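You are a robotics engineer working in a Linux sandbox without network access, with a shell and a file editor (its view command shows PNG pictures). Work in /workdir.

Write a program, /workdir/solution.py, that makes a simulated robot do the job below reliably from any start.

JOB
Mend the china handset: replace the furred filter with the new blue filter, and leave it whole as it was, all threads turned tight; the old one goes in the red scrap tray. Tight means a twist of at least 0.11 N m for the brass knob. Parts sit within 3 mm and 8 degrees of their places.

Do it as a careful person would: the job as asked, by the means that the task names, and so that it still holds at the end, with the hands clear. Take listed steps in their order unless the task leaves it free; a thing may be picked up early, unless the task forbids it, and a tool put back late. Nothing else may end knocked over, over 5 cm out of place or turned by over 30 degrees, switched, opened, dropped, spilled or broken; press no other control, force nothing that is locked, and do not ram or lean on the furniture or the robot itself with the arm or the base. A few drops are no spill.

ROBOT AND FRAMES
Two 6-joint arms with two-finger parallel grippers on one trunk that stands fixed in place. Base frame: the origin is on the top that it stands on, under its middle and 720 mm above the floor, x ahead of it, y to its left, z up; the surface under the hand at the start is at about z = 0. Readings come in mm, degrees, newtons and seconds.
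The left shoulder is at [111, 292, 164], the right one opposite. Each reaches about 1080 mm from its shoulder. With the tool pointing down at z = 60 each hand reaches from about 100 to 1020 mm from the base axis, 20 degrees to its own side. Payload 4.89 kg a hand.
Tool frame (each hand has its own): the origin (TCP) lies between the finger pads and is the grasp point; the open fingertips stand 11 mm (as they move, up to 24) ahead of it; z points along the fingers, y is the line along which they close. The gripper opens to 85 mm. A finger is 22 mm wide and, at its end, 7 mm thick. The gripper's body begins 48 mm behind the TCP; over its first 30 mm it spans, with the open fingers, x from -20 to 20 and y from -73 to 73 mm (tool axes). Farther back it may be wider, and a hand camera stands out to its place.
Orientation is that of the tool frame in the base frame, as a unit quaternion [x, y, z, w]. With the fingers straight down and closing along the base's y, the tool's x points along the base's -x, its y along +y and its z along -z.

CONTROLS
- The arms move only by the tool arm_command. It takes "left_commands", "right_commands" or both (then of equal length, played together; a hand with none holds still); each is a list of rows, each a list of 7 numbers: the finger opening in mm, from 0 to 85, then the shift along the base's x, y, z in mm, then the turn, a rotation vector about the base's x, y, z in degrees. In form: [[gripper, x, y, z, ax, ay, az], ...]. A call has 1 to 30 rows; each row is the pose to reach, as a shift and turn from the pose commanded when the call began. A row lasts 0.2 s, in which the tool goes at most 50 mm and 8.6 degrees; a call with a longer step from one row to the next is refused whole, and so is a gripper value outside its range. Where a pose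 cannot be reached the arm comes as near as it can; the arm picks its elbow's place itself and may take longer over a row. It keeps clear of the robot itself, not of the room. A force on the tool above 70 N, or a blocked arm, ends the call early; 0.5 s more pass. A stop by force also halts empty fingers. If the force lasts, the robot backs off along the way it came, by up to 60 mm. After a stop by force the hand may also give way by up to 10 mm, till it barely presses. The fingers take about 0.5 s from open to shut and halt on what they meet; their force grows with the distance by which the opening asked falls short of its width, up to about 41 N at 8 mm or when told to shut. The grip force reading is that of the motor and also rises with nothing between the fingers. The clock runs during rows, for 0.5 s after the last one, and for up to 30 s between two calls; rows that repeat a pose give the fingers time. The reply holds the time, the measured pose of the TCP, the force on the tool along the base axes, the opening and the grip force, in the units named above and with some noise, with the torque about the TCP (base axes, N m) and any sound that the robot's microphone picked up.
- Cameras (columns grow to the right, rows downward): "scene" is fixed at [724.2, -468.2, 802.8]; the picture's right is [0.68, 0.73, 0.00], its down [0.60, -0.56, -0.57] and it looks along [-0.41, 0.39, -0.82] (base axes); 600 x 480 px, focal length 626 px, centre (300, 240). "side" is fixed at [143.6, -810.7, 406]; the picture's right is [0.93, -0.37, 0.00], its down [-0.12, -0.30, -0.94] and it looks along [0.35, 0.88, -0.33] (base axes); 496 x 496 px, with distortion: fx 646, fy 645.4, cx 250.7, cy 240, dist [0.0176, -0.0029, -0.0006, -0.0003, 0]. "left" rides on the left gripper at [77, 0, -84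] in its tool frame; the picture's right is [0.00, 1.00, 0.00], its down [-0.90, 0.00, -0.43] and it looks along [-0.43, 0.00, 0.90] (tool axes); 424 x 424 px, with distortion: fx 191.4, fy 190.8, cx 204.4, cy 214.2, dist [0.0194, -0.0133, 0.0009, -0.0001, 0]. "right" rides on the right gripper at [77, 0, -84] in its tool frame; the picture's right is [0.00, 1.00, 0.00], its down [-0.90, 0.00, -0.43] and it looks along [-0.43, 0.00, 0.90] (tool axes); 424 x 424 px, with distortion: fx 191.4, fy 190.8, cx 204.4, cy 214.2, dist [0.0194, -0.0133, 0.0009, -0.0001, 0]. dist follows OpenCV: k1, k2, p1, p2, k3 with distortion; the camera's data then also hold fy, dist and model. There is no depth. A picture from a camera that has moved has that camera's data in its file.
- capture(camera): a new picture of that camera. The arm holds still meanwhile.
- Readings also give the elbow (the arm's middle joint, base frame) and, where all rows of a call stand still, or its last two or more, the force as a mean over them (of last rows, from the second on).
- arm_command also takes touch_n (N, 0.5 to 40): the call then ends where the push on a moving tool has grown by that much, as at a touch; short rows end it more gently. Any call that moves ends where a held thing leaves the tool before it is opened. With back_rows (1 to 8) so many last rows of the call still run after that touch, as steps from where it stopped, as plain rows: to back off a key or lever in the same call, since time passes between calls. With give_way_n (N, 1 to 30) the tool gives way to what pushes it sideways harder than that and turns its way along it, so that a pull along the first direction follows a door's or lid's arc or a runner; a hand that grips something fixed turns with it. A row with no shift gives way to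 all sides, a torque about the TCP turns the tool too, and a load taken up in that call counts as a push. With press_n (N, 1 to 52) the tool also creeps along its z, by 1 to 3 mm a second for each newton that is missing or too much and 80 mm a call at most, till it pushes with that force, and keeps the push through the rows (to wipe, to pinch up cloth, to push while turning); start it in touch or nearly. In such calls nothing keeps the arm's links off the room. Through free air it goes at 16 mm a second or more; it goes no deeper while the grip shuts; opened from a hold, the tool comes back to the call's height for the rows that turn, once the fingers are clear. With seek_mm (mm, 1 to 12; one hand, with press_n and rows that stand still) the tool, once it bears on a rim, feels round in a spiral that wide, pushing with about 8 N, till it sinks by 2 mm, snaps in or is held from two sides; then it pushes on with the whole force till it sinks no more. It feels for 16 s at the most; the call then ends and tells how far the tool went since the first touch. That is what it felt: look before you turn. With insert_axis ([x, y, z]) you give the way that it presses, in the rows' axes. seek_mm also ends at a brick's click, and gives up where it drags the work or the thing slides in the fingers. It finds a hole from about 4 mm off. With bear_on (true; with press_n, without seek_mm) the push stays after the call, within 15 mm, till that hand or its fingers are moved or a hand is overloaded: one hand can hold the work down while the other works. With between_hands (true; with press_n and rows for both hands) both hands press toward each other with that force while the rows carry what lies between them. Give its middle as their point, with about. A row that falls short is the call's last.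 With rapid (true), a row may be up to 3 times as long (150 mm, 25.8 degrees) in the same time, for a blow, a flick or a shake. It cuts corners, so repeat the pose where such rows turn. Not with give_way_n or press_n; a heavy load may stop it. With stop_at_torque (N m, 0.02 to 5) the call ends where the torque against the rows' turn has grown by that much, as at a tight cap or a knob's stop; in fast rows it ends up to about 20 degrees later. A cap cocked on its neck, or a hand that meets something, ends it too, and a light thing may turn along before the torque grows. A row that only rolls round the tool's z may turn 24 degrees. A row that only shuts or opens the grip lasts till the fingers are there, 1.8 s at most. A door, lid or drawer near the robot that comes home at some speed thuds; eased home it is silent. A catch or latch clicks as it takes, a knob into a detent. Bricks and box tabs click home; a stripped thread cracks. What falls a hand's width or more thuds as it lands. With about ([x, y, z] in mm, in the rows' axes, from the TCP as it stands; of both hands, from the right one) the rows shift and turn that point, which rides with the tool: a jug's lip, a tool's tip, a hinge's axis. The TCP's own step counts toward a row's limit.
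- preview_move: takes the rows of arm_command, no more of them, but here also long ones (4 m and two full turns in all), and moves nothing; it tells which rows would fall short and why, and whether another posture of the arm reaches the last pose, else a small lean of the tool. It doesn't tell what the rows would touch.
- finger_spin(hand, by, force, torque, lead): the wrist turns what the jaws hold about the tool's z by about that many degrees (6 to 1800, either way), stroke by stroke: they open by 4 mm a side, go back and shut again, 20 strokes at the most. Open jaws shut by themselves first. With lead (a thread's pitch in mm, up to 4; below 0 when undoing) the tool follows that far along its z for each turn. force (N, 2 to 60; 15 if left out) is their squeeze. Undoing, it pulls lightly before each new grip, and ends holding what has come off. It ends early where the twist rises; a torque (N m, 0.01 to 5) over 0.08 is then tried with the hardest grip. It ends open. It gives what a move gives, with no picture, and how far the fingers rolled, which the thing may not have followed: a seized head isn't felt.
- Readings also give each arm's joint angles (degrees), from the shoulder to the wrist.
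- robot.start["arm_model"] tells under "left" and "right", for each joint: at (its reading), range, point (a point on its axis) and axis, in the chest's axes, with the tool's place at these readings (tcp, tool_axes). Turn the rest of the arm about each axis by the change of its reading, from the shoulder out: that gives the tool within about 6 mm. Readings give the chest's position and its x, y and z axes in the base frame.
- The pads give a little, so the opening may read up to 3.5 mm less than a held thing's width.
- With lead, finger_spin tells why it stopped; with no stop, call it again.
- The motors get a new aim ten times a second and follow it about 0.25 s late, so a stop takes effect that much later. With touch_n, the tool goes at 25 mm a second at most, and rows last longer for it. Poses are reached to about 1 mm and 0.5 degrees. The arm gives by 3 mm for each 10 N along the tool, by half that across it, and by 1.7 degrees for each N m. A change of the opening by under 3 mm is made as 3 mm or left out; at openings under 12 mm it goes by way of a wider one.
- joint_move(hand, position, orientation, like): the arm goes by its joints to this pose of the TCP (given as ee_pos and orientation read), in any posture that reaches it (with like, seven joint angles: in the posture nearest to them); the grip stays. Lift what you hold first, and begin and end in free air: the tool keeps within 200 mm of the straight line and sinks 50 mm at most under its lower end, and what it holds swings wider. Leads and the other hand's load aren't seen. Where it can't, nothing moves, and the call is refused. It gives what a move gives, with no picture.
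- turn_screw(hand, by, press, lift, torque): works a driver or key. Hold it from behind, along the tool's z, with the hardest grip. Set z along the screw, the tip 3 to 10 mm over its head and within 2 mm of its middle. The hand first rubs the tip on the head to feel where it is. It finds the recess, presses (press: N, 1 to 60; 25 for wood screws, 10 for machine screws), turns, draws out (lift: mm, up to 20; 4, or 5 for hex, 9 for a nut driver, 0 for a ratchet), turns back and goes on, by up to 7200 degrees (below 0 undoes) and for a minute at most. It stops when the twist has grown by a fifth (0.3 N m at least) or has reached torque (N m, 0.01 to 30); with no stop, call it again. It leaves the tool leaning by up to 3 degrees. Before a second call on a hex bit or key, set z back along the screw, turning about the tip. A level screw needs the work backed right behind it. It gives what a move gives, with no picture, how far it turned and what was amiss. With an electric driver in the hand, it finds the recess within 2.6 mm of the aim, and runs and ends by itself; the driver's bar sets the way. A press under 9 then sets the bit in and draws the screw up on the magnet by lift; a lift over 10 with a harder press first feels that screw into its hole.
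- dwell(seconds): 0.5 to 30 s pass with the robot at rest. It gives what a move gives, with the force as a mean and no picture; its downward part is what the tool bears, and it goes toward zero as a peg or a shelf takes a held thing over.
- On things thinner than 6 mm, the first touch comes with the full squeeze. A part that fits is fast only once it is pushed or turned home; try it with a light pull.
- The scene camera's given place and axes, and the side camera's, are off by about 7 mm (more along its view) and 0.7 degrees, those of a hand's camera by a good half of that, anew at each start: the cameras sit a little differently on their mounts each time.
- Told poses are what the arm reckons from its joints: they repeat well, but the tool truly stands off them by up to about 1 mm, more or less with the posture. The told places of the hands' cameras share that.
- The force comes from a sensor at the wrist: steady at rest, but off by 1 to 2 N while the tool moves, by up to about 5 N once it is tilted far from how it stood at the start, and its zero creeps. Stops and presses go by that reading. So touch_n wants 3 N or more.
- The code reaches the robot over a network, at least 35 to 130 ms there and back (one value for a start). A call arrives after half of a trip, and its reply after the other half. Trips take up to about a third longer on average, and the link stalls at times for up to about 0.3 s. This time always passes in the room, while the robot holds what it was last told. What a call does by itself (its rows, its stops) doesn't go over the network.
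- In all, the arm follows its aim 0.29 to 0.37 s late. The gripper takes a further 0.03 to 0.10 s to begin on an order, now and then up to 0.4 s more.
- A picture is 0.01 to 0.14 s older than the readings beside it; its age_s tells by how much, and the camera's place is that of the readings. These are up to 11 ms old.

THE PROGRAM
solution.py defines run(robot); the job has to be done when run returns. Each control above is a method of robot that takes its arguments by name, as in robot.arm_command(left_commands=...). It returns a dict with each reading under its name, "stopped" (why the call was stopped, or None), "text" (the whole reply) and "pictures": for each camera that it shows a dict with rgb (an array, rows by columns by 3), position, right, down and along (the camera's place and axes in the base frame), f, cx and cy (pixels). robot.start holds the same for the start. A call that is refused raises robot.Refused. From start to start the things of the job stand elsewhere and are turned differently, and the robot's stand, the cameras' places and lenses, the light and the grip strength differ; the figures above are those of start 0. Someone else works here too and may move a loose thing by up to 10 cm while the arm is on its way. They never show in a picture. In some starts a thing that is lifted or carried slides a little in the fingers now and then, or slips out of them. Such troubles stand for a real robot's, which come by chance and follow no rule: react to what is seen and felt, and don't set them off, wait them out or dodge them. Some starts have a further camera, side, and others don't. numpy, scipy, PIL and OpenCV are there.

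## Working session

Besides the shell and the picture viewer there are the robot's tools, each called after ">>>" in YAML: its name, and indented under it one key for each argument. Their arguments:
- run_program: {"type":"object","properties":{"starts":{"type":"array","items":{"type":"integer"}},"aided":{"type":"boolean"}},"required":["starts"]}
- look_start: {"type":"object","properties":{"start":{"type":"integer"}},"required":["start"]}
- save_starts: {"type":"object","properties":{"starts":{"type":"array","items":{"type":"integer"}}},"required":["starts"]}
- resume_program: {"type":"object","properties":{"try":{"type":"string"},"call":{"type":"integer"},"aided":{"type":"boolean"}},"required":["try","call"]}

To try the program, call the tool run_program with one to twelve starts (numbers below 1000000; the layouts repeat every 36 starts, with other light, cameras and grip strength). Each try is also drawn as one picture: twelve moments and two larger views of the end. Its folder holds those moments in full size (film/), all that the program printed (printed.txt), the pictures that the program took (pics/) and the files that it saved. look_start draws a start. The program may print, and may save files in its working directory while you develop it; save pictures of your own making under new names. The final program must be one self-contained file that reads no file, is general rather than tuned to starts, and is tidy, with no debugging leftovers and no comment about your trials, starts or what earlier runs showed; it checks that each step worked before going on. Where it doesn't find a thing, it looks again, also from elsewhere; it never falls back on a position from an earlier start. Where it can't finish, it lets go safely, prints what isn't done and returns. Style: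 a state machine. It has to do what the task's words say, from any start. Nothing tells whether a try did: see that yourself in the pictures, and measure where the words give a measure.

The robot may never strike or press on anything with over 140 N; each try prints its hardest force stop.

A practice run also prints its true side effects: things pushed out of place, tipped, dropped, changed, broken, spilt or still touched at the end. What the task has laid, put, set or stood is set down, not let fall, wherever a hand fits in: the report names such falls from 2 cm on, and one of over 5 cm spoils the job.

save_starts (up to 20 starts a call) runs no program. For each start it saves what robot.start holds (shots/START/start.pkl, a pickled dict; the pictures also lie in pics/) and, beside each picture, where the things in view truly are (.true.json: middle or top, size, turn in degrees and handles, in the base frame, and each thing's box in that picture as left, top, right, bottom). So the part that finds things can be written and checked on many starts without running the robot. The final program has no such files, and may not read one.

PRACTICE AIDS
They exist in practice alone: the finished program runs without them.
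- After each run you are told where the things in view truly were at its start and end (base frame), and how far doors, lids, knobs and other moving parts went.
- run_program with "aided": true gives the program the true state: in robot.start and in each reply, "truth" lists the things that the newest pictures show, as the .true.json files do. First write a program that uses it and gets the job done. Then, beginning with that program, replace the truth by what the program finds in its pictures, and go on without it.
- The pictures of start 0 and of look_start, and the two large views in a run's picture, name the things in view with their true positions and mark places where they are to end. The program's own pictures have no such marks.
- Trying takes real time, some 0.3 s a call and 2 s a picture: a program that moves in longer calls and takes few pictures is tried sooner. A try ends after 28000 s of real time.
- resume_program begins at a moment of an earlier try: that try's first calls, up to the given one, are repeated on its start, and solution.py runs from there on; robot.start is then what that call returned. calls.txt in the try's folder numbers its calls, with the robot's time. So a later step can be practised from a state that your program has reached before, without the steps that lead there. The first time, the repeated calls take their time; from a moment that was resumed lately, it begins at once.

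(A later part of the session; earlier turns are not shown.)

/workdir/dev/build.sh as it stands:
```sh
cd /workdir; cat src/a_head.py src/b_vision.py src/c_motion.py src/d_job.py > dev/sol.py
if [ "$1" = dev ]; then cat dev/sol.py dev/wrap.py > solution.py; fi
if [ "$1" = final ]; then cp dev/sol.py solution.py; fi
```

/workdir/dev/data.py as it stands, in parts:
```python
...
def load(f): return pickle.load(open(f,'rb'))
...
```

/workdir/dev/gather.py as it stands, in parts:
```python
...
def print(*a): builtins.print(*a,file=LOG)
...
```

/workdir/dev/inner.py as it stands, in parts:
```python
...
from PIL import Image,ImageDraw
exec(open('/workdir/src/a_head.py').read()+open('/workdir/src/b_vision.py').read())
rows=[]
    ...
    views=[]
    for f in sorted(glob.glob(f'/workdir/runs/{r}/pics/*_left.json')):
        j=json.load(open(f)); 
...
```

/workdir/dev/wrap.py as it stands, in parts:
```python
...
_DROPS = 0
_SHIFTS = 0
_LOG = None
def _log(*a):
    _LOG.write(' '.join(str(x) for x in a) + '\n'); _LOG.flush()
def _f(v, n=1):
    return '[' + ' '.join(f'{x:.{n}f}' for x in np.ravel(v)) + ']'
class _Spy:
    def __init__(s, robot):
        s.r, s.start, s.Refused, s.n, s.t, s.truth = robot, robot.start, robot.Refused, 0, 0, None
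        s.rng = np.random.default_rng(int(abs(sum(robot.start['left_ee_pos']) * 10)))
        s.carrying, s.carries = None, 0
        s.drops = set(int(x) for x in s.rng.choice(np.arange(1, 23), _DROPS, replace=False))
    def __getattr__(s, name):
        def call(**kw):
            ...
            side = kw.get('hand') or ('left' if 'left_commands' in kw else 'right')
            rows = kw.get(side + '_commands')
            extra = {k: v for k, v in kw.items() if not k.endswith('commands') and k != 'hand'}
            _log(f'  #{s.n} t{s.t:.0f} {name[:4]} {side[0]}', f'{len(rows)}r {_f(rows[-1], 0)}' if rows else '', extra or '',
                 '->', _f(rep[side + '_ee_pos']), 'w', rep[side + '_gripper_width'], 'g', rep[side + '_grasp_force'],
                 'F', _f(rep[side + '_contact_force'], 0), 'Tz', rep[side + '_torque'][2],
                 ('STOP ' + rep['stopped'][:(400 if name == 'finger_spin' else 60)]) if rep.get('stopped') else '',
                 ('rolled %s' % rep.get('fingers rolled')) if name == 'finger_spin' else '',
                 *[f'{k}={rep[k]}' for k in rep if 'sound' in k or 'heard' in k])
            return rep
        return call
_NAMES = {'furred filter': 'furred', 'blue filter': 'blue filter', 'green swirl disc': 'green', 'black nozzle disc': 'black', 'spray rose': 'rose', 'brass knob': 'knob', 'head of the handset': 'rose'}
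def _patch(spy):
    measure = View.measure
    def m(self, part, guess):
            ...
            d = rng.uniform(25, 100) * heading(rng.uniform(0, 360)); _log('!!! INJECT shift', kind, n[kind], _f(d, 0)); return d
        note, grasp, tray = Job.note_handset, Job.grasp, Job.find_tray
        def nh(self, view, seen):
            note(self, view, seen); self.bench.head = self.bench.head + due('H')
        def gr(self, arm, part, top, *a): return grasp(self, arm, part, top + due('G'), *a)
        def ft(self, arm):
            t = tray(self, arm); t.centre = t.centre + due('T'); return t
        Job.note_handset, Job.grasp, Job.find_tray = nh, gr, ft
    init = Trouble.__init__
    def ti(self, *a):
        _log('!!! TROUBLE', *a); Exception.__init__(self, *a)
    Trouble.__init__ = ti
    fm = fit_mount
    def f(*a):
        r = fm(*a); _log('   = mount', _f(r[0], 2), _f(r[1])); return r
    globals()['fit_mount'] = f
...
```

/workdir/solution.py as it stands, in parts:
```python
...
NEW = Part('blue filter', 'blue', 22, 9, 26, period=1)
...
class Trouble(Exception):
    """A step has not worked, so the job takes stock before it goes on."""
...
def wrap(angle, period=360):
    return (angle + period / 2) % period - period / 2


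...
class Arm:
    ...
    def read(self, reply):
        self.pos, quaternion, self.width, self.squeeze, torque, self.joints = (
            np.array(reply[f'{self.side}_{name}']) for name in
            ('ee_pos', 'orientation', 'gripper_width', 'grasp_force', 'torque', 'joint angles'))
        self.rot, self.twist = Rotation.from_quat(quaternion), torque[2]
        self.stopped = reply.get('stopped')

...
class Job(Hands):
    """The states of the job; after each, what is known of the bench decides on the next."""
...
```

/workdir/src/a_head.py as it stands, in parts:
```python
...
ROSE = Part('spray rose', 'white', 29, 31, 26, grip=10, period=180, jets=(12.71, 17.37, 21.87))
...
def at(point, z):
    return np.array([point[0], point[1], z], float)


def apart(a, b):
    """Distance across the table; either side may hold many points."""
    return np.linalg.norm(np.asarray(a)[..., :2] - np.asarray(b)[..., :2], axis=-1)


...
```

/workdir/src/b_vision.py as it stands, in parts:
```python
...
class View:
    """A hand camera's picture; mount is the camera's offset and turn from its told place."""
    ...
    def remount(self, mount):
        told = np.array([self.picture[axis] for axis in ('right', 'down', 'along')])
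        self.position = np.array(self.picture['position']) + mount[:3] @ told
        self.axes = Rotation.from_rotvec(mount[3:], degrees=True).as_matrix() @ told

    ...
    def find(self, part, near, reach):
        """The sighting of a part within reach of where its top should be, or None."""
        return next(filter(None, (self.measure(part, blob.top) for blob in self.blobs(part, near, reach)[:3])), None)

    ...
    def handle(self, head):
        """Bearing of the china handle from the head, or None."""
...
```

View /workdir/dev/o.png

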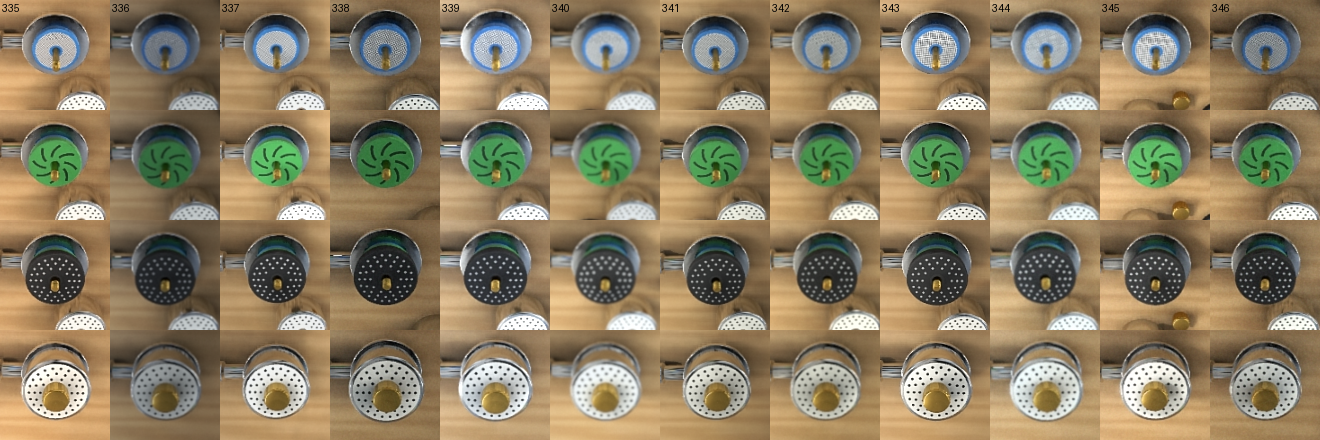

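View /workdir/runs/024_start340/film.png

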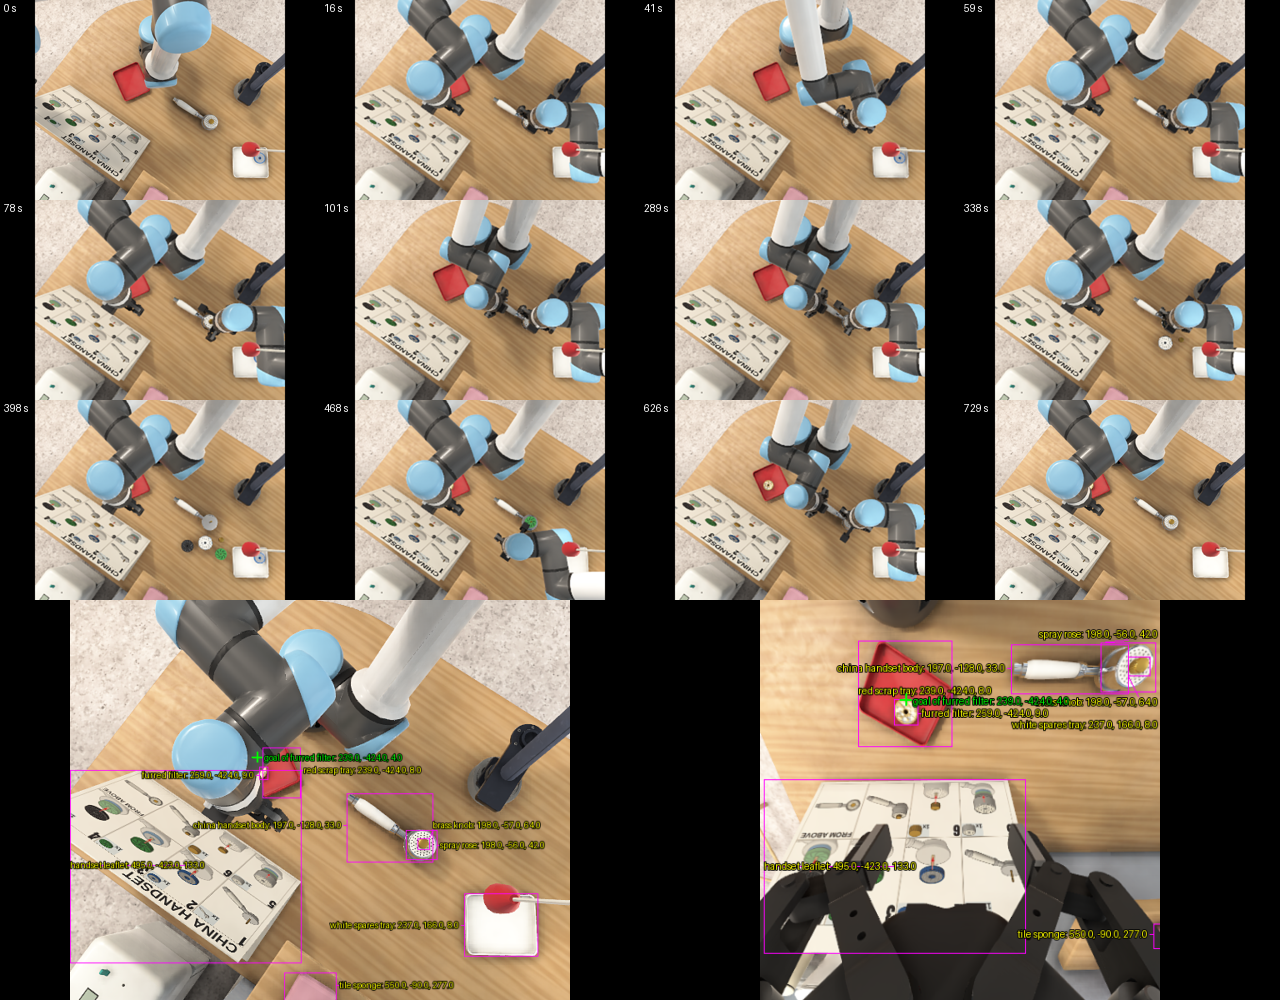

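>>> run_program:
  starts: [347,348,349,350,351,352,353,354,355,356,357,358]

```text
start 347: the program ran to its end; ended at 739 s after 250 calls; force stops 0; side effects: none; picture: runs/025_start347/film.png
truly, at the start (base frame, mm): china handset body middle [198.0, -130.0, 33.0], turned -90.0 degrees; blue filter middle [148.0, 148.0, 5.0], turned 143.0 degrees; spray rose middle [198.0, -58.0, 42.0], turned -90.0 degrees; brass knob middle [198.0, -58.0, 64.0], turned -90.0 degrees; scrap top [209.0, -444.0, 4.0], turned -84.0 degrees; tile sponge middle [550.0, -90.0, 277.0]; cleaning sponge middle [550.0, 30.0, 277.0]; bathroom cleaner spray middle [561.0, 150.0, 374.0], turned -180.0 degrees; glass cleaner spray middle [561.0, 280.0, 374.0], turned -180.0 degrees; handset leaflet middle [486.0, -402.0, 133.0], turned -81.0 degrees
truly, at the end (base frame, mm): china handset body middle [198.0, -129.0, 33.0], turned -90.0 degrees; blue filter middle [198.0, -58.0, 31.0], turned 143.0 degrees; spray rose middle [198.0, -57.0, 42.0], turned -88.0 degrees; brass knob middle [198.0, -57.0, 64.0], turned -135.0 degrees; furred filter middle [230.0, -446.0, 9.0], turned -98.0 degrees; scrap top [209.0, -444.0, 4.0], turned -84.0 degrees; glass cleaner spray middle [561.0, 280.0, 374.0], turned -180.0 degrees; handset leaflet middle [486.0, -402.0, 133.0], turned -81.0 degrees; glass cleaner trigger middle [593.0, 280.0, 437.0], turned to -0.0 degrees (shut 0.0, open 22.0); tile sponge middle [550.0, -90.0, 277.0]; red scrap tray middle [209.0, -444.0, 8.0], turned -84.0 degrees; bathroom cleaner spray middle [561.0, 150.0, 374.0], turned -180.0 degrees; white spares tray middle [257.0, 191.0, 8.0], turned -91.0 degrees; cleaning sponge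 middle [550.0, 30.0, 277.0]
truly, parts that move: glass cleaner trigger turns from 0 (shut) to 22 (open) degrees: -0 at the start, -0 to -0 on the way, -0 at the end
The handset is mended, and the furred filter lies in the scrap tray.

start 348: the program ran to its end; ended at 749 s after 272 calls; force stops 0; side effects: none; picture: runs/025_start348/film.png
truly, at the start (base frame, mm): china handset body middle [198.0, -130.0, 33.0], turned -90.0 degrees; blue filter middle [222.0, 152.0, 9.0], turned 158.0 degrees; spray rose middle [198.0, -58.0, 42.0], turned -90.0 degrees; brass knob middle [198.0, -58.0, 64.0], turned -90.0 degrees; scrap top [224.0, -381.0, 4.0], turned -82.0 degrees; tile sponge middle [550.0, -90.0, 277.0]; cleaning sponge middle [550.0, 30.0, 277.0]; bathroom cleaner spray middle [561.0, 150.0, 374.0], turned -180.0 degrees; handset leaflet middle [489.0, -390.0, 133.0], turned -82.0 degrees
truly, at the end (base frame, mm): china handset body middle [196.0, -129.0, 33.0], turned -89.0 degrees; spray rose middle [195.0, -57.0, 42.0], turned -90.0 degrees; brass knob middle [195.0, -57.0, 64.0], turned -103.0 degrees; furred filter middle [244.0, -377.0, 9.0], turned -76.0 degrees; scrap top [224.0, -381.0, 4.0], turned -82.0 degrees; handset leaflet middle [489.0, -390.0, 133.0], turned -82.0 degrees; red scrap tray middle [224.0, -381.0, 8.0], turned -82.0 degrees; tile sponge middle [550.0, -90.0, 277.0]; white spares tray middle [258.0, 158.0, 8.0], turned -60.0 degrees; cleaning sponge middle [550.0, 30.0, 277.0]
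The handset is mended, and the furred filter lies in the scrap tray.

start 349: the program ran to its end; ended at 740 s after 252 calls; force stops 0; side effects: none; picture: runs/025_start349/film.png
truly, at the start (base frame, mm): china handset body middle [248.0, -80.0, 33.0], turned -90.0 degrees; blue filter middle [263.0, 262.0, 9.0], turned 101.0 degrees; spray rose middle [248.0, -8.0, 42.0], turned -90.0 degrees; brass knob middle [248.0, -8.0, 64.0], turned -90.0 degrees; scrap top [266.0, -378.0, 4.0], turned -127.0 degrees; cleaning sponge middle [600.0, 80.0, 277.0]; tile sponge middle [600.0, -40.0, 277.0]; bathroom cleaner spray middle [611.0, 200.0, 374.0], turned -180.0 degrees; handset leaflet middle [541.0, -406.0, 133.0], turned -94.0 degrees; glass cleaner spray middle [611.0, 330.0, 374.0], turned -180.0 degrees; red scrap tray middle [266.0, -378.0, 8.0], turned -127.0 degrees
truly, at the end (base frame, mm): china handset body middle [249.0, -80.0, 33.0], turned -90.0 degrees; blue filter middle [249.0, -8.0, 31.0], turned 101.0 degrees; spray rose middle [249.0, -8.0, 42.0], turned -91.0 degrees; brass knob middle [249.0, -8.0, 64.0], turned -104.0 degrees; furred filter middle [286.0, -373.0, 9.0], turned -78.0 degrees; scrap top [266.0, -378.0, 4.0], turned -127.0 degrees; glass cleaner spray middle [611.0, 330.0, 374.0], turned -180.0 degrees; handset leaflet middle [541.0, -406.0, 133.0], turned -94.0 degrees; red scrap tray middle [266.0, -378.0, 8.0], turned -127.0 degrees; bathroom cleaner spray middle [611.0, 200.0, 374.0], turned -180.0 degrees; white spares tray middle [254.0, 234.0, 8.0], turned -99.0 degrees; guest towel middle [581.0, 733.0, 341.0], its own corners [[593.0, 596.0, 218.0], [606.0, 867.0, 226.0], [572.0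, 865.0, 224.0], [564.0, 600.0, 228.0]], 12% lying open; tile sponge middle [600.0, -40.0, 277.0]; cleaning sponge middle [600.0, 80.0, 277.0]
The handset is mended, and the furred filter lies in the scrap tray.

start 350: the program ran to its end; ended at 756 s after 241 calls; force stops 0; side effects: none; picture: runs/025_start350/film.png
truly, at the start (base frame, mm): china handset body middle [298.0, -30.0, 33.0], turned -90.0 degrees; blue filter middle [307.0, 319.0, 9.0], turned -8.0 degrees; spray rose middle [298.0, 42.0, 42.0], turned -90.0 degrees; brass knob middle [298.0, 42.0, 64.0], turned -90.0 degrees; scrap top [309.0, -268.0, 4.0], turned -92.0 degrees; bathroom cleaner spray middle [661.0, 250.0, 374.0], turned -180.0 degrees; bathroom cleaner trigger middle [693.0, 250.0, 437.0], turned to -0.0 degrees (shut 0.0, open 22.0); cleaning sponge middle [650.0, 130.0, 277.0]; glass cleaner spray middle [661.0, 380.0, 374.0], turned -180.0 degrees; glass cleaner trigger middle [693.0, 380.0, 437.0], turned to -0.0 degrees (shut 0.0, open 22.0); handset leaflet middle [602.0, -334.0, 133.0], turned -94.0 degrees; tile sponge middle [650.0, 10.0, 277.0]; red scrap tray middle [309.0, -268.0, 8.0], turned -92.0 degrees; white spares tray middle [317.0, 283.0, 8.0], turned -83.0 degrees
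truly, at the end (base frame, mm): china handset body middle [299.0, -29.0, 33.0], turned -89.0 degrees; blue filter middle [299.0, 43.0, 31.0], turned 56.0 degrees; spray rose middle [298.0, 42.0, 42.0], turned -83.0 degrees; brass knob middle [298.0, 43.0, 64.0], turned -106.0 degrees; furred filter middle [310.0, -268.0, 9.0], turned -90.0 degrees; scrap top [309.0, -268.0, 4.0], turned -92.0 degrees; red scrap tray middle [309.0, -268.0, 8.0], turned -92.0 degrees; glass cleaner spray middle [661.0, 380.0, 374.0], turned -180.0 degrees; white spares tray middle [317.0, 283.0, 8.0], turned -83.0 degrees; handset leaflet middle [602.0, -334.0, 133.0], turned -94.0 degrees; bathroom cleaner spray middle [661.0, 250.0, 374.0], turned -180.0 degrees; glass cleaner trigger middle [693.0, 380.0, 437.0], turned to -0.0 degrees (shut 0.0, open 22.0); bathroom cleaner trigger middle [693.0, 250.0, 437.0], turned to -0.0 degrees (shut 0.0, open 22.0); cleaning sponge middle [650.0, 130.0, 277.0]
truly, parts that move: bathroom cleaner trigger turns from 0 (shut) to 22 (open) degrees: -0 at the start, -0 to -0 on the way, -0 at the end; glass cleaner trigger turns from 0 (shut) to 22 (open) degrees: -0 at the start, -0 to -0 on the way, -0 at the end
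The handset is mended, and the furred filter lies in the scrap tray.

start 351: the program ran to its end; ended at 748 s after 237 calls; force stops 0; side effects: none; picture: runs/025_start351/film.png
truly, at the start (base frame, mm): china handset body middle [298.0, -30.0, 33.0], turned -90.0 degrees; blue filter middle [322.0, 292.0, 9.0], turned -54.0 degrees; spray rose middle [298.0, 42.0, 42.0], turned -90.0 degrees; brass knob middle [298.0, 42.0, 64.0], turned -90.0 degrees; scrap top [284.0, -358.0, 4.0], turned -117.0 degrees; bathroom cleaner spray middle [661.0, 250.0, 374.0], turned -180.0 degrees; cleaning sponge middle [650.0, 130.0, 277.0]; bathroom cleaner trigger middle [693.0, 250.0, 437.0], turned to -0.0 degrees (shut 0.0, open 22.0); glass cleaner spray middle [661.0, 380.0, 374.0], turned -180.0 degrees; tile sponge middle [650.0, 10.0, 277.0]; handset leaflet middle [578.0, -319.0, 133.0], turned -100.0 degrees; glass cleaner trigger middle [693.0, 380.0, 437.0], turned to -0.0 degrees (shut 0.0, open 22.0); white spares tray middle [301.0, 264.0, 8.0], turned -115.0 degrees; red scrap tray middle [284.0, -358.0, 8.0], turned -117.0 degrees
truly, at the end (base frame, mm): china handset body middle [297.0, -29.0, 33.0], turned -89.0 degrees; blue filter middle [297.0, 43.0, 31.0], turned -94.0 degrees; spray rose middle [297.0, 43.0, 42.0], turned -90.0 degrees; brass knob middle [296.0, 43.0, 64.0], turned -55.0 degrees; furred filter middle [304.0, -353.0, 9.0], turned -74.0 degrees; scrap top [284.0, -358.0, 4.0], turned -117.0 degrees; red scrap tray middle [284.0, -358.0, 8.0], turned -117.0 degrees; glass cleaner spray middle [661.0, 380.0, 374.0], turned -180.0 degrees; handset leaflet middle [578.0, -319.0, 133.0], turned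 -100.0 degrees; white spares tray middle [301.0, 264.0, 8.0], turned -115.0 degrees; bathroom cleaner spray middle [661.0, 250.0, 374.0], turned -180.0 degrees; glass cleaner trigger middle [693.0, 380.0, 437.0], turned to -0.0 degrees (shut 0.0, open 22.0); bathroom cleaner trigger middle [693.0, 250.0, 437.0], turned to -0.0 degrees (shut 0.0, open 22.0); cleaning sponge middle [650.0, 130.0, 277.0]; lock ring middle [378.0, 415.0, -118.0], turned -90.0 degrees; fan motor tray middle [458.0, 360.0, -122.0], turned -90.0 degrees
truly, parts that move: bathroom cleaner trigger turns from 0 (shut) to 22 (open) degrees: -0 at the start, -0 to -0 on the way, -0 at the end; glass cleaner trigger turns from 0 (shut) to 22 (open) degrees: -0 at the start, -0 to -0 on the way, -0 at the end
The handset is mended, and the furred filter lies in the scrap tray.

start 352: the program ran to its end; ended at 720 s after 241 calls; force stops 0; side effects: none; picture: runs/025_start352/film.png
truly, at the start (base frame, mm): china handset body middle [248.0, -80.0, 33.0], turned -90.0 degrees; blue filter middle [199.0, 178.0, 5.0], turned 165.0 degrees; spray rose middle [248.0, -8.0, 42.0], turned -90.0 degrees; brass knob middle [248.0, -8.0, 64.0], turned -90.0 degrees; scrap top [253.0, -397.0, 4.0], turned -106.0 degrees; cleaning sponge middle [600.0, 80.0, 277.0]; tile sponge middle [600.0, -40.0, 277.0]; bathroom cleaner spray middle [611.0, 200.0, 374.0], turned -180.0 degrees; handset leaflet middle [529.0, -384.0, 133.0], turned -85.0 degrees; glass cleaner spray middle [611.0, 330.0, 374.0], turned -180.0 degrees; red scrap tray middle [253.0, -397.0, 8.0], turned -106.0 degrees
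truly, at the end (base frame, mm): china handset body middle [251.0, -80.0, 33.0], turned -88.0 degrees; blue filter middle [249.0, -9.0, 31.0], turned 152.0 degrees; spray rose middle [249.0, -8.0, 42.0], turned -88.0 degrees; brass knob middle [249.0, -8.0, 64.0], turned -105.0 degrees; furred filter middle [274.0, -395.0, 9.0], turned -82.0 degrees; scrap top [253.0, -397.0, 4.0], turned -106.0 degrees; handset leaflet middle [529.0, -384.0, 133.0], turned -85.0 degrees; red scrap tray middle [253.0, -397.0, 8.0], turned -106.0 degrees; bathroom cleaner spray middle [611.0, 200.0, 374.0], turned -180.0 degrees; white spares tray middle [286.0, 185.0, 8.0], turned -69.0 degrees; tile sponge middle [600.0, -40.0, 277.0]; cleaning sponge middle [600.0, 80.0, 277.0]
The handset is mended, and the furred filter lies in the scrap tray.

start 353: the program ran to its end; ended at 728 s after 242 calls; force stops 0; side effects: none; picture: runs/025_start353/film.png
truly, at the start (base frame, mm): china handset body middle [198.0, -130.0, 33.0], turned -90.0 degrees; blue filter middle [187.0, 144.0, 9.0], turned 61.0 degrees; spray rose middle [198.0, -58.0, 42.0], turned -90.0 degrees; brass knob middle [198.0, -58.0, 64.0], turned -90.0 degrees; scrap top [235.0, -449.0, 4.0], turned -82.0 degrees; tile sponge middle [550.0, -90.0, 277.0]; cleaning sponge middle [550.0, 30.0, 277.0]; bathroom cleaner spray middle [561.0, 150.0, 374.0], turned -180.0 degrees; handset leaflet middle [497.0, -417.0, 133.0], turned -83.0 degrees; red scrap tray middle [235.0, -449.0, 8.0], turned -82.0 degrees; glass cleaner spray middle [561.0, 280.0, 374.0], turned -180.0 degrees
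truly, at the end (base frame, mm): china handset body middle [198.0, -129.0, 33.0], turned -90.0 degrees; blue filter middle [198.0, -58.0, 31.0], turned 62.0 degrees; spray rose middle [198.0, -57.0, 42.0], turned -89.0 degrees; brass knob middle [198.0, -57.0, 64.0], turned -105.0 degrees; furred filter middle [255.0, -450.0, 9.0], turned -99.0 degrees; scrap top [235.0, -449.0, 4.0], turned -82.0 degrees; glass cleaner spray middle [561.0, 280.0, 374.0], turned -180.0 degrees; handset leaflet middle [497.0, -417.0, 133.0], turned -83.0 degrees; tile sponge middle [550.0, -90.0, 277.0]; red scrap tray middle [235.0, -449.0, 8.0], turned -82.0 degrees; bathroom cleaner spray middle [561.0, 150.0, 374.0], turned -180.0 degrees; cleaning sponge middle [550.0, 30.0, 277.0]; white spares tray middle [206.0, 125.0, 8.0], turned -86.0 degrees
The handset is mended, and the furred filter lies in the scrap tray.

start 354: the program ran to its end; ended at 729 s after 246 calls; force stops 0; side effects: none; picture: runs/025_start354/film.png
truly, at the start (base frame, mm): china handset body middle [198.0, -130.0, 33.0], turned -90.0 degrees; blue filter middle [215.0, 206.0, 9.0], turned -147.0 degrees; spray rose middle [198.0, -58.0, 42.0], turned -90.0 degrees; brass knob middle [198.0, -58.0, 64.0], turned -90.0 degrees; scrap top [220.0, -389.0, 4.0], turned -110.0 degrees; tile sponge middle [550.0, -90.0, 277.0]; cleaning sponge middle [550.0, 30.0, 277.0]; bathroom cleaner spray middle [561.0, 150.0, 374.0], turned -180.0 degrees; handset leaflet middle [484.0, -393.0, 133.0], turned -80.0 degrees
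truly, at the end (base frame, mm): china handset body middle [197.0, -130.0, 33.0], turned -91.0 degrees; spray rose middle [198.0, -58.0, 42.0], turned -91.0 degrees; brass knob middle [198.0, -58.0, 64.0], turned -114.0 degrees; furred filter middle [240.0, -384.0, 9.0], turned -78.0 degrees; scrap top [220.0, -389.0, 4.0], turned -110.0 degrees; handset leaflet middle [484.0, -393.0, 133.0], turned -80.0 degrees; red scrap tray middle [220.0, -389.0, 8.0], turned -110.0 degrees; tile sponge middle [550.0, -90.0, 277.0]; white spares tray middle [245.0, 195.0, 8.0], turned -118.0 degrees
The handset is mended, and the furred filter lies in the scrap tray.

start 355: the program ran to its end; ended at 729 s after 240 calls; force stops 0; side effects: none; picture: runs/025_start355/film.png
truly, at the start (base frame, mm): china handset body middle [298.0, -30.0, 33.0], turned -90.0 degrees; blue filter middle [301.0, 237.0, 9.0], turned -28.0 degrees; spray rose middle [298.0, 42.0, 42.0], turned -90.0 degrees; brass knob middle [298.0, 42.0, 64.0], turned -90.0 degrees; scrap top [313.0, -287.0, 4.0], turned -99.0 degrees; bathroom cleaner spray middle [661.0, 250.0, 374.0], turned -180.0 degrees; cleaning sponge middle [650.0, 130.0, 277.0]; bathroom cleaner trigger middle [693.0, 250.0, 437.0], turned to -0.0 degrees (shut 0.0, open 22.0); glass cleaner spray middle [661.0, 380.0, 374.0], turned -180.0 degrees; tile sponge middle [650.0, 10.0, 277.0]; glass cleaner trigger middle [693.0, 380.0, 437.0], turned to -0.0 degrees (shut 0.0, open 22.0); handset leaflet middle [604.0, -360.0, 133.0], turned -88.0 degrees; white spares tray middle [298.0, 225.0, 8.0], turned -62.0 degrees; red scrap tray middle [313.0, -287.0, 8.0], turned -99.0 degrees
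truly, at the end (base frame, mm): china handset body middle [297.0, -29.0, 33.0], turned -89.0 degrees; blue filter middle [296.0, 42.0, 31.0], turned -28.0 degrees; spray rose middle [297.0, 42.0, 42.0], turned -84.0 degrees; brass knob middle [296.0, 42.0, 64.0], turned -108.0 degrees; furred filter middle [313.0, -286.0, 9.0], turned -89.0 degrees; scrap top [313.0, -287.0, 4.0], turned -99.0 degrees; red scrap tray middle [313.0, -287.0, 8.0], turned -99.0 degrees; glass cleaner spray middle [661.0, 380.0, 374.0], turned -180.0 degrees; handset leaflet middle [604.0, -360.0, 133.0], turned -88.0 degrees; bathroom cleaner spray middle [661.0, 250.0, 374.0], turned -180.0 degrees; white spares tray middle [298.0, 225.0, 8.0], turned -62.0 degrees; glass cleaner trigger middle [693.0, 380.0, 437.0], turned to -0.0 degrees (shut 0.0, open 22.0); bathroom cleaner trigger middle [693.0, 250.0, 437.0], turned to -0.0 degrees (shut 0.0, open 22.0); cleaning sponge middle [650.0, 130.0, 277.0]
truly, parts that move: bathroom cleaner trigger turns from 0 (shut) to 22 (open) degrees: -0 at the start, -0 to -0 on the way, -0 at the end; glass cleaner trigger turns from 0 (shut) to 22 (open) degrees: -0 at the start, -0 to -0 on the way, -0 at the end
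The handset is mended, and the furred filter lies in the scrap tray.

start 356: the program ran to its end; ended at 755 s after 240 calls; force stops 0; side effects: none; picture: runs/025_start356/film.png
truly, at the start (base frame, mm): china handset body middle [248.0, -80.0, 33.0], turned -90.0 degrees; blue filter middle [298.0, 264.0, 9.0], turned -64.0 degrees; spray rose middle [248.0, -8.0, 42.0], turned -90.0 degrees; brass knob middle [248.0, -8.0, 64.0], turned -90.0 degrees; scrap top [252.0, -383.0, 4.0], turned -92.0 degrees; cleaning sponge middle [600.0, 80.0, 277.0]; tile sponge middle [600.0, -40.0, 277.0]; bathroom cleaner spray middle [611.0, 200.0, 374.0], turned -180.0 degrees; handset leaflet middle [551.0, -371.0, 133.0], turned -90.0 degrees; glass cleaner spray middle [611.0, 330.0, 374.0], turned -180.0 degrees; red scrap tray middle [252.0, -383.0, 8.0], turned -92.0 degrees
truly, at the end (base frame, mm): china handset body middle [249.0, -81.0, 33.0], turned -90.0 degrees; blue filter middle [249.0, -9.0, 31.0], turned -4.0 degrees; spray rose middle [249.0, -9.0, 42.0], turned -90.0 degrees; brass knob middle [249.0, -9.0, 64.0], turned -107.0 degrees; furred filter middle [272.0, -379.0, 9.0], turned -79.0 degrees; scrap top [252.0, -383.0, 4.0], turned -92.0 degrees; glass cleaner spray middle [611.0, 330.0, 374.0], turned -180.0 degrees; handset leaflet middle [551.0, -371.0, 133.0], turned -90.0 degrees; red scrap tray middle [252.0, -383.0, 8.0], turned -92.0 degrees; bathroom cleaner spray middle [611.0, 200.0, 374.0], turned -180.0 degrees; white spares tray middle [304.0, 231.0, 8.0], turned -90.0 degrees; tile sponge middle [600.0, -40.0, 277.0]; cleaning sponge middle [600.0, 80.0, 277.0]
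The handset is mended, and the furred filter lies in the scrap tray.

start 357: the program ran to its end; ended at 732 s after 257 calls; force stops 0; side effects: none; picture: runs/025_start357/film.png
truly, at the start (base frame, mm): china handset body middle [198.0, -130.0, 33.0], turned -90.0 degrees; blue filter middle [238.0, 147.0, 9.0], turned 160.0 degrees; spray rose middle [198.0, -58.0, 42.0], turned -90.0 degrees; brass knob middle [198.0, -58.0, 64.0], turned -90.0 degrees; scrap top [200.0, -398.0, 4.0], turned -87.0 degrees; tile sponge middle [550.0, -90.0, 277.0]; cleaning sponge middle [550.0, 30.0, 277.0]; bathroom cleaner spray middle [561.0, 150.0, 374.0], turned -180.0 degrees; handset leaflet middle [476.0, -417.0, 133.0], turned -99.0 degrees; glass cleaner spray middle [561.0, 280.0, 374.0], turned -180.0 degrees; white spares tray middle [256.0, 184.0, 8.0], turned -124.0 degrees; diverter collar middle [426.0, -592.0, -119.0], turned -90.0 degrees; bell shroud middle [360.0, -580.0, -107.0], turned -90.0 degrees
truly, at the end (base frame, mm): china handset body middle [198.0, -130.0, 33.0], turned -90.0 degrees; blue filter middle [198.0, -58.0, 31.0], turned 113.0 degrees; spray rose middle [198.0, -59.0, 42.0], turned -93.0 degrees; brass knob middle [198.0, -58.0, 64.0], turned -106.0 degrees; furred filter middle [222.0, -394.0, 9.0], turned -81.0 degrees; scrap top [200.0, -398.0, 4.0], turned -87.0 degrees; glass cleaner spray middle [561.0, 280.0, 374.0], turned -180.0 degrees; handset leaflet middle [476.0, -417.0, 133.0], turned -99.0 degrees; guest towel middle [531.0, 683.0, 341.0], its own corners [[543.0, 546.0, 218.0], [556.0, 817.0, 226.0], [522.0, 815.0, 224.0], [514.0, 550.0, 228.0]], 12% lying open; tile sponge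 middle [550.0, -90.0, 277.0]; red scrap tray middle [200.0, -398.0, 8.0], turned -87.0 degrees; white spares tray middle [256.0, 184.0, 8.0], turned -124.0 degrees; cleaning sponge middle [550.0, 30.0, 277.0]
The handset is mended, and the furred filter lies in the scrap tray.

start 358: the program ran to its end; ended at 781 s after 254 calls; force stops 0; side effects: none; picture: runs/025_start358/film.png
truly, at the start (base frame, mm): china handset body middle [198.0, -130.0, 33.0], turned -90.0 degrees; blue filter middle [242.0, 188.0, 9.0], turned 176.0 degrees; spray rose middle [198.0, -58.0, 42.0], turned -90.0 degrees; brass knob middle [198.0, -58.0, 64.0], turned -90.0 degrees; scrap top [242.0, -436.0, 4.0], turned -120.0 degrees; tile sponge middle [550.0, -90.0, 277.0]; cleaning sponge middle [550.0, 30.0, 277.0]; bathroom cleaner spray middle [561.0, 150.0, 374.0], turned -180.0 degrees; bathroom cleaner trigger middle [593.0, 150.0, 437.0], turned to -0.0 degrees (shut 0.0, open 22.0); handset leaflet middle [474.0, -400.0, 133.0], turned -99.0 degrees; white spares tray middle [250.0, 147.0, 8.0], turned -82.0 degrees; red scrap tray middle [242.0, -436.0, 8.0], turned -120.0 degrees
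truly, at the end (base frame, mm): china handset body middle [201.0, -129.0, 33.0], turned -90.0 degrees; blue filter middle [200.0, -57.0, 31.0], turned -114.0 degrees; spray rose middle [201.0, -57.0, 42.0], turned -91.0 degrees; brass knob middle [200.0, -57.0, 64.0], turned 38.0 degrees; furred filter middle [263.0, -435.0, 9.0], turned -94.0 degrees; scrap top [242.0, -436.0, 4.0], turned -120.0 degrees; handset leaflet middle [474.0, -400.0, 133.0], turned -99.0 degrees; guest towel middle [531.0, 683.0, 341.0], its own corners [[543.0, 546.0, 218.0], [556.0, 817.0, 226.0], [522.0, 815.0, 224.0], [514.0, 550.0, 228.0]], 12% lying open; red scrap tray middle [242.0, -436.0, 8.0], turned -120.0 degrees; tile sponge middle [550.0, -90.0, 277.0]; bathroom cleaner spray middle [561.0, 150.0, 374.0], turned -180.0 degrees; bathroom cleaner trigger middle [593.0, 150.0, 437.0], turned to -0.0 degrees (shut 0.0, open 22.0); white spares tray middle [250.0, 147.0, 8.0], turned -82.0 degrees; cleaning sponge middle [550.0, 30.0, 277.0]
truly, parts that move: bathroom cleaner trigger turns from 0 (shut) to 22 (open) degrees: -0 at the start, -0 to -0 on the way, -0 at the end
The handset is mended, and the furred filter lies in the scrap tray.
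```

```bash
cd /workdir; md5sum solution.py; python3 dev/inner.py $(ls runs | grep ^025_); for r in runs/025_*; do echo "$r: $(cat $r/printed.txt | tr '\n' '|' | cut -c1-150)"; done
cat > dev/spin.py <<'E'
# rose spin against the handle through a run, from the left camera's pictures
import sys,glob,json,os,numpy as np
from PIL import Image
exec(open('/workdir/src/a_head.py').read()+open('/workdir/src/b_vision.py').read())
for r in sys.argv[1:]:
    views=[]
    for f in sorted(glob.glob(f'/workdir/runs/{r}/pics/*_left.json')):
        j=json.load(open(f)); j['rgb']=np.array(Image.open(f[:-4]+'png').convert('RGB')); j['n']=os.path.basename(f)[:3]; views.append(j)
    last=View([v for v in views if 170<v['position'][2]<200][-1],np.zeros(6)); head=last.find(ROSE,at(last.position+[77,0,0],57),30).top
    out=[]
    for j in views:
        if j['position'][2]>230 or apart(np.array(j['position']),head)>125: continue
        v=View(j,np.zeros(6)); s=v.find(ROSE,at(head,57),8)
        if s:
            h=v.handle(s.top); out.append(f"{j['n']}: {s.spin:.1f}/{h if h is None else round(h,1)}")
    print(r, ' | '.join(out))
E
python3 dev/spin.py 025_start350 025_start355 024_start346 023_start326 025_start357 025_start356
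```

```text
fd91aba87ad1c099df879c9179bc06d1  solution.py
347 blue off 1.0 tilt 0.5; green off 0.8 tilt 2.2; black off 1.2 tilt 0.1; brass off 0.4 tilt 0.0
348 blue off 0.6 tilt 1.5; green off 0.6 tilt 1.9; black off 0.3 tilt 0.7; brass off 0.5 tilt 0.0
349 blue off 0.2 tilt 1.3; green off 0.6 tilt 1.5; black off 0.5 tilt 0.5; brass off 0.2 tilt 0.0
350 blue off 1.3 tilt 1.4; green off 1.3 tilt 0.8; black off 1.0 tilt 0.3; brass off 0.6 tilt 0.0
351 blue off 0.9 tilt 0.9; green off 1.2 tilt 1.1; black off 1.2 tilt 0.8; brass off 0.3 tilt 0.0
352 blue off 1.3 tilt 1.1; green off 1.1 tilt 1.0; black off 0.8 tilt 0.1; brass off 0.6 tilt 0.0
353 blue off 0.8 tilt 1.4; green off 0.6 tilt 1.9; black off 0.7 tilt 0.3; brass off 0.2 tilt 0.0
354 blue off 2.1 tilt 1.1; green off 1.6 tilt 1.3; black off 1.8 tilt 0.4; brass off 0.5 tilt 0.0
355 blue off 0.8 tilt 1.3; green off 0.5 tilt 1.9; black off 0.1 tilt 0.3; brass off 0.5 tilt 0.0
356 blue off 1.0 tilt 1.6; green off 1.3 tilt 1.3; black off 1.1 tilt 0.4; brass off 0.1 tilt 0.0
357 blue off 0.7 tilt 2.1; green off 0.7 tilt 1.1; black off 0.6 tilt 0.2; brass off 0.9 tilt 0.0
358 blue off 2.6 tilt 1.5; green off 2.0 tilt 1.7; black off 2.3 tilt 0.1; brass off 0.8 tilt 0.0
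runs/025_start347: The handset is mended, and the furred filter lies in the scrap tray.|
runs/025_start348: The handset is mended, and the furred filter lies in the scrap tray.|
runs/025_start349: The handset is mended, and the furred filter lies in the scrap tray.|
runs/025_start350: The handset is mended, and the furred filter lies in the scrap tray.|
runs/025_start351: The handset is mended, and the furred filter lies in the scrap tray.|
runs/025_start352: The handset is mended, and the furred filter lies in the scrap tray.|
runs/025_start353: The handset is mended, and the furred filter lies in the scrap tray.|
runs/025_start354: The handset is mended, and the furred filter lies in the scrap tray.|
runs/025_start355: The handset is mended, and the furred filter lies in the scrap tray.|
runs/025_start356: The handset is mended, and the furred filter lies in the scrap tray.|
runs/025_start357: The handset is mended, and the furred filter lies in the scrap tray.|
runs/025_start358: The handset is mended, and the furred filter lies in the scrap tray.|
025_start350 011: 90.0/-89.2 | 036: 90.0/-89.2 | 041: 90.0/-90.8 | 044: 90.0/-89.2 | 047: 90.0/-90.0 | 059: 90.0/-89.2 | 062: 90.0/-89.2 | 066: 90.5/-89.0 | 091: 90.4/-88.8 | 225: 90.0/-89.0 | 236: 89.9/-89.0 | 239: 90.0/-89.0 | 242: 90.1/-89.2 | 268: 97.3/-88.8 | 270: 97.2/-88.8
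025_start355 011: 90.2/-89.5 | 038: 90.2/-89.5 | 043: 90.2/-90.5 | 046: 90.1/-89.5 | 049: 90.2/-90.0 | 061: 90.1/-89.5 | 065: 90.1/-89.5 | 069: 90.1/-89.5 | 094: 90.8/-88.8 | 219: 96.2/-89.2 | 230: 96.1/-89.2 | 233: 96.2/-89.2 | 236: 96.1/-89.8 | 267: 95.9/-89.0 | 269: 96.0/-89.0
024_start346 010: 90.0/-89.8 | 037: 90.1/-89.5 | 042: 90.0/-90.5 | 045: 90.0/-89.8 | 048: 90.0/-90.0 | 060: 90.0/-89.8 | 064: 90.0/-89.8 | 068: 90.6/-89.2 | 093: 90.7/-89.0 | 234: 90.2/-89.2 | 244: 90.2/-89.2 | 247: 90.2/-89.2 | 251: 90.1/-89.8 | 276: 92.5/-89.5 | 278: 92.5/-89.5
023_start326 011: 90.3/-89.0 | 038: 90.2/-89.0 | 043: 90.2/-90.5 | 046: 90.3/-89.0 | 049: 90.2/-90.0 | 061: 90.2/-89.0 | 065: 90.3/-89.0 | 069: 90.2/-89.0 | 094: 91.0/-88.2 | 235: 90.5/-88.5 | 245: 90.5/-88.8 | 248: 90.5/-88.5 | 251: 90.7/-88.8 | 281: 95.7/-87.8 | 283: 95.7/-87.8
025_start357 011: 90.0/-89.5 | 038: 89.9/-89.5 | 043: 89.9/-90.5 | 046: 90.0/-89.5 | 048: 89.9/-90.2 | 061: 89.9/-89.5 | 067: 89.9/-89.5 | 071: 89.7/-89.5 | 093: 90.1/-90.0 | 095: 90.1/-89.0 | 224: 89.8/-89.5 | 229: 89.9/None | 234: 89.9/-89.5 | 240: 89.9/-89.5 | 243: 89.9/-89.2 | 281: 86.5/-89.5 | 283: 86.5/-89.5
025_start356 011: 89.6/-90.2 | 038: 89.6/-90.2 | 043: 89.6/-91.2 | 046: 89.6/-90.2 | 049: 89.5/-90.5 | 061: 89.6/-90.2 | 065: 89.6/-90.2 | 069: 89.8/-90.2 | 094: 89.7/-90.2 | 219: 90.3/-90.0 | 230: 90.2/-90.0 | 233: 90.3/-90.0 | 236: 90.5/-90.2 | 267: 90.0/-90.0 | 269: 90.0/-90.0
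```

View /workdir/dev/o.png

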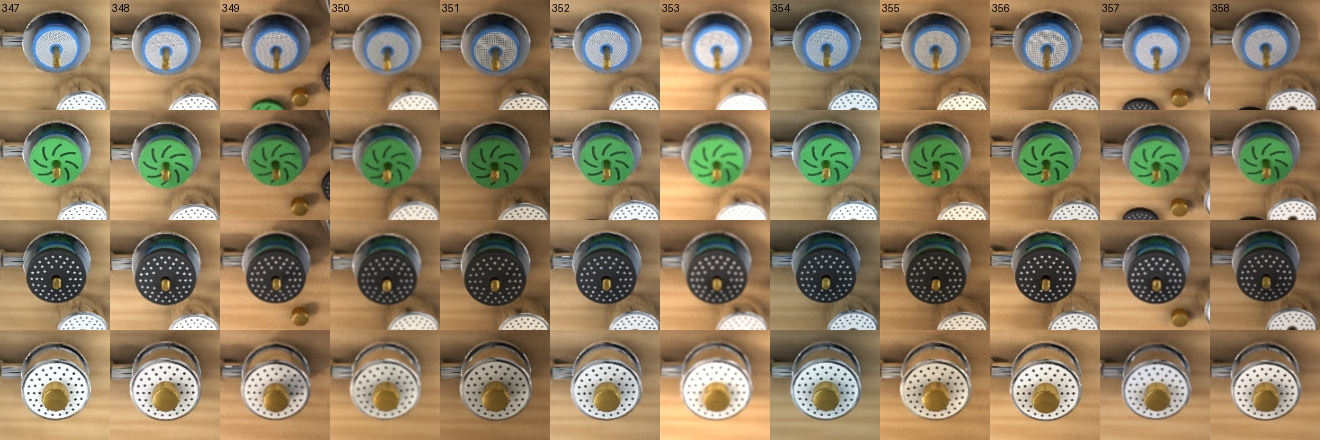

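```bash
cd /workdir; python3 - <<'E'
s=open('dev/wrap.py').read()
if '_TRACE' not in s:
    s=s.replace("_SHIFTS = 0\n","_SHIFTS = 0\n_TRACE = 1\n",1)
    s=s.replace("""                 *[f'{k}={rep[k]}' for k in rep if 'sound' in k or 'heard' in k])
""","""                 *[f'{k}={rep[k]}' for k in rep if 'sound' in k or 'heard' in k])
            if _TRACE and s.job and len(s.job.bench.stack) >= 4 and NEW in s.job.bench.stack:
                tr = s.r.capture(camera='left').get('truth') or []
                tr = tr['things'] if isinstance(tr, dict) else tr
                _log('        TRUE', *[f"{t['name'].split()[-1]} {_f(t['centre'])} y{t.get('yaw')} t{t.get('tilt')};" for t in tr if 'centre' in t and any(k in t['name'] for k in ('rose', 'knob', 'body'))])
""",1)
    s=s.replace("s.carrying, s.carries = None, 0","s.carrying, s.carries, s.job = None, 0, None",1)
    s=s.replace("    init = Trouble.__init__\n","""    ji = Job.__init__
    def jinit(self, robot):
        ji(self, robot); spy.job = self
    Job.__init__ = jinit
    init = Trouble.__init__
""",1)
    open('dev/wrap.py','w').write(s)
E
sh dev/build.sh dev; grep -n "_TRACE" solution.py
```

```text
1108:_TRACE = 1
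1155:            if _TRACE and s.job and len(s.job.bench.stack) >= 4 and NEW in s.job.bench.stack:
```

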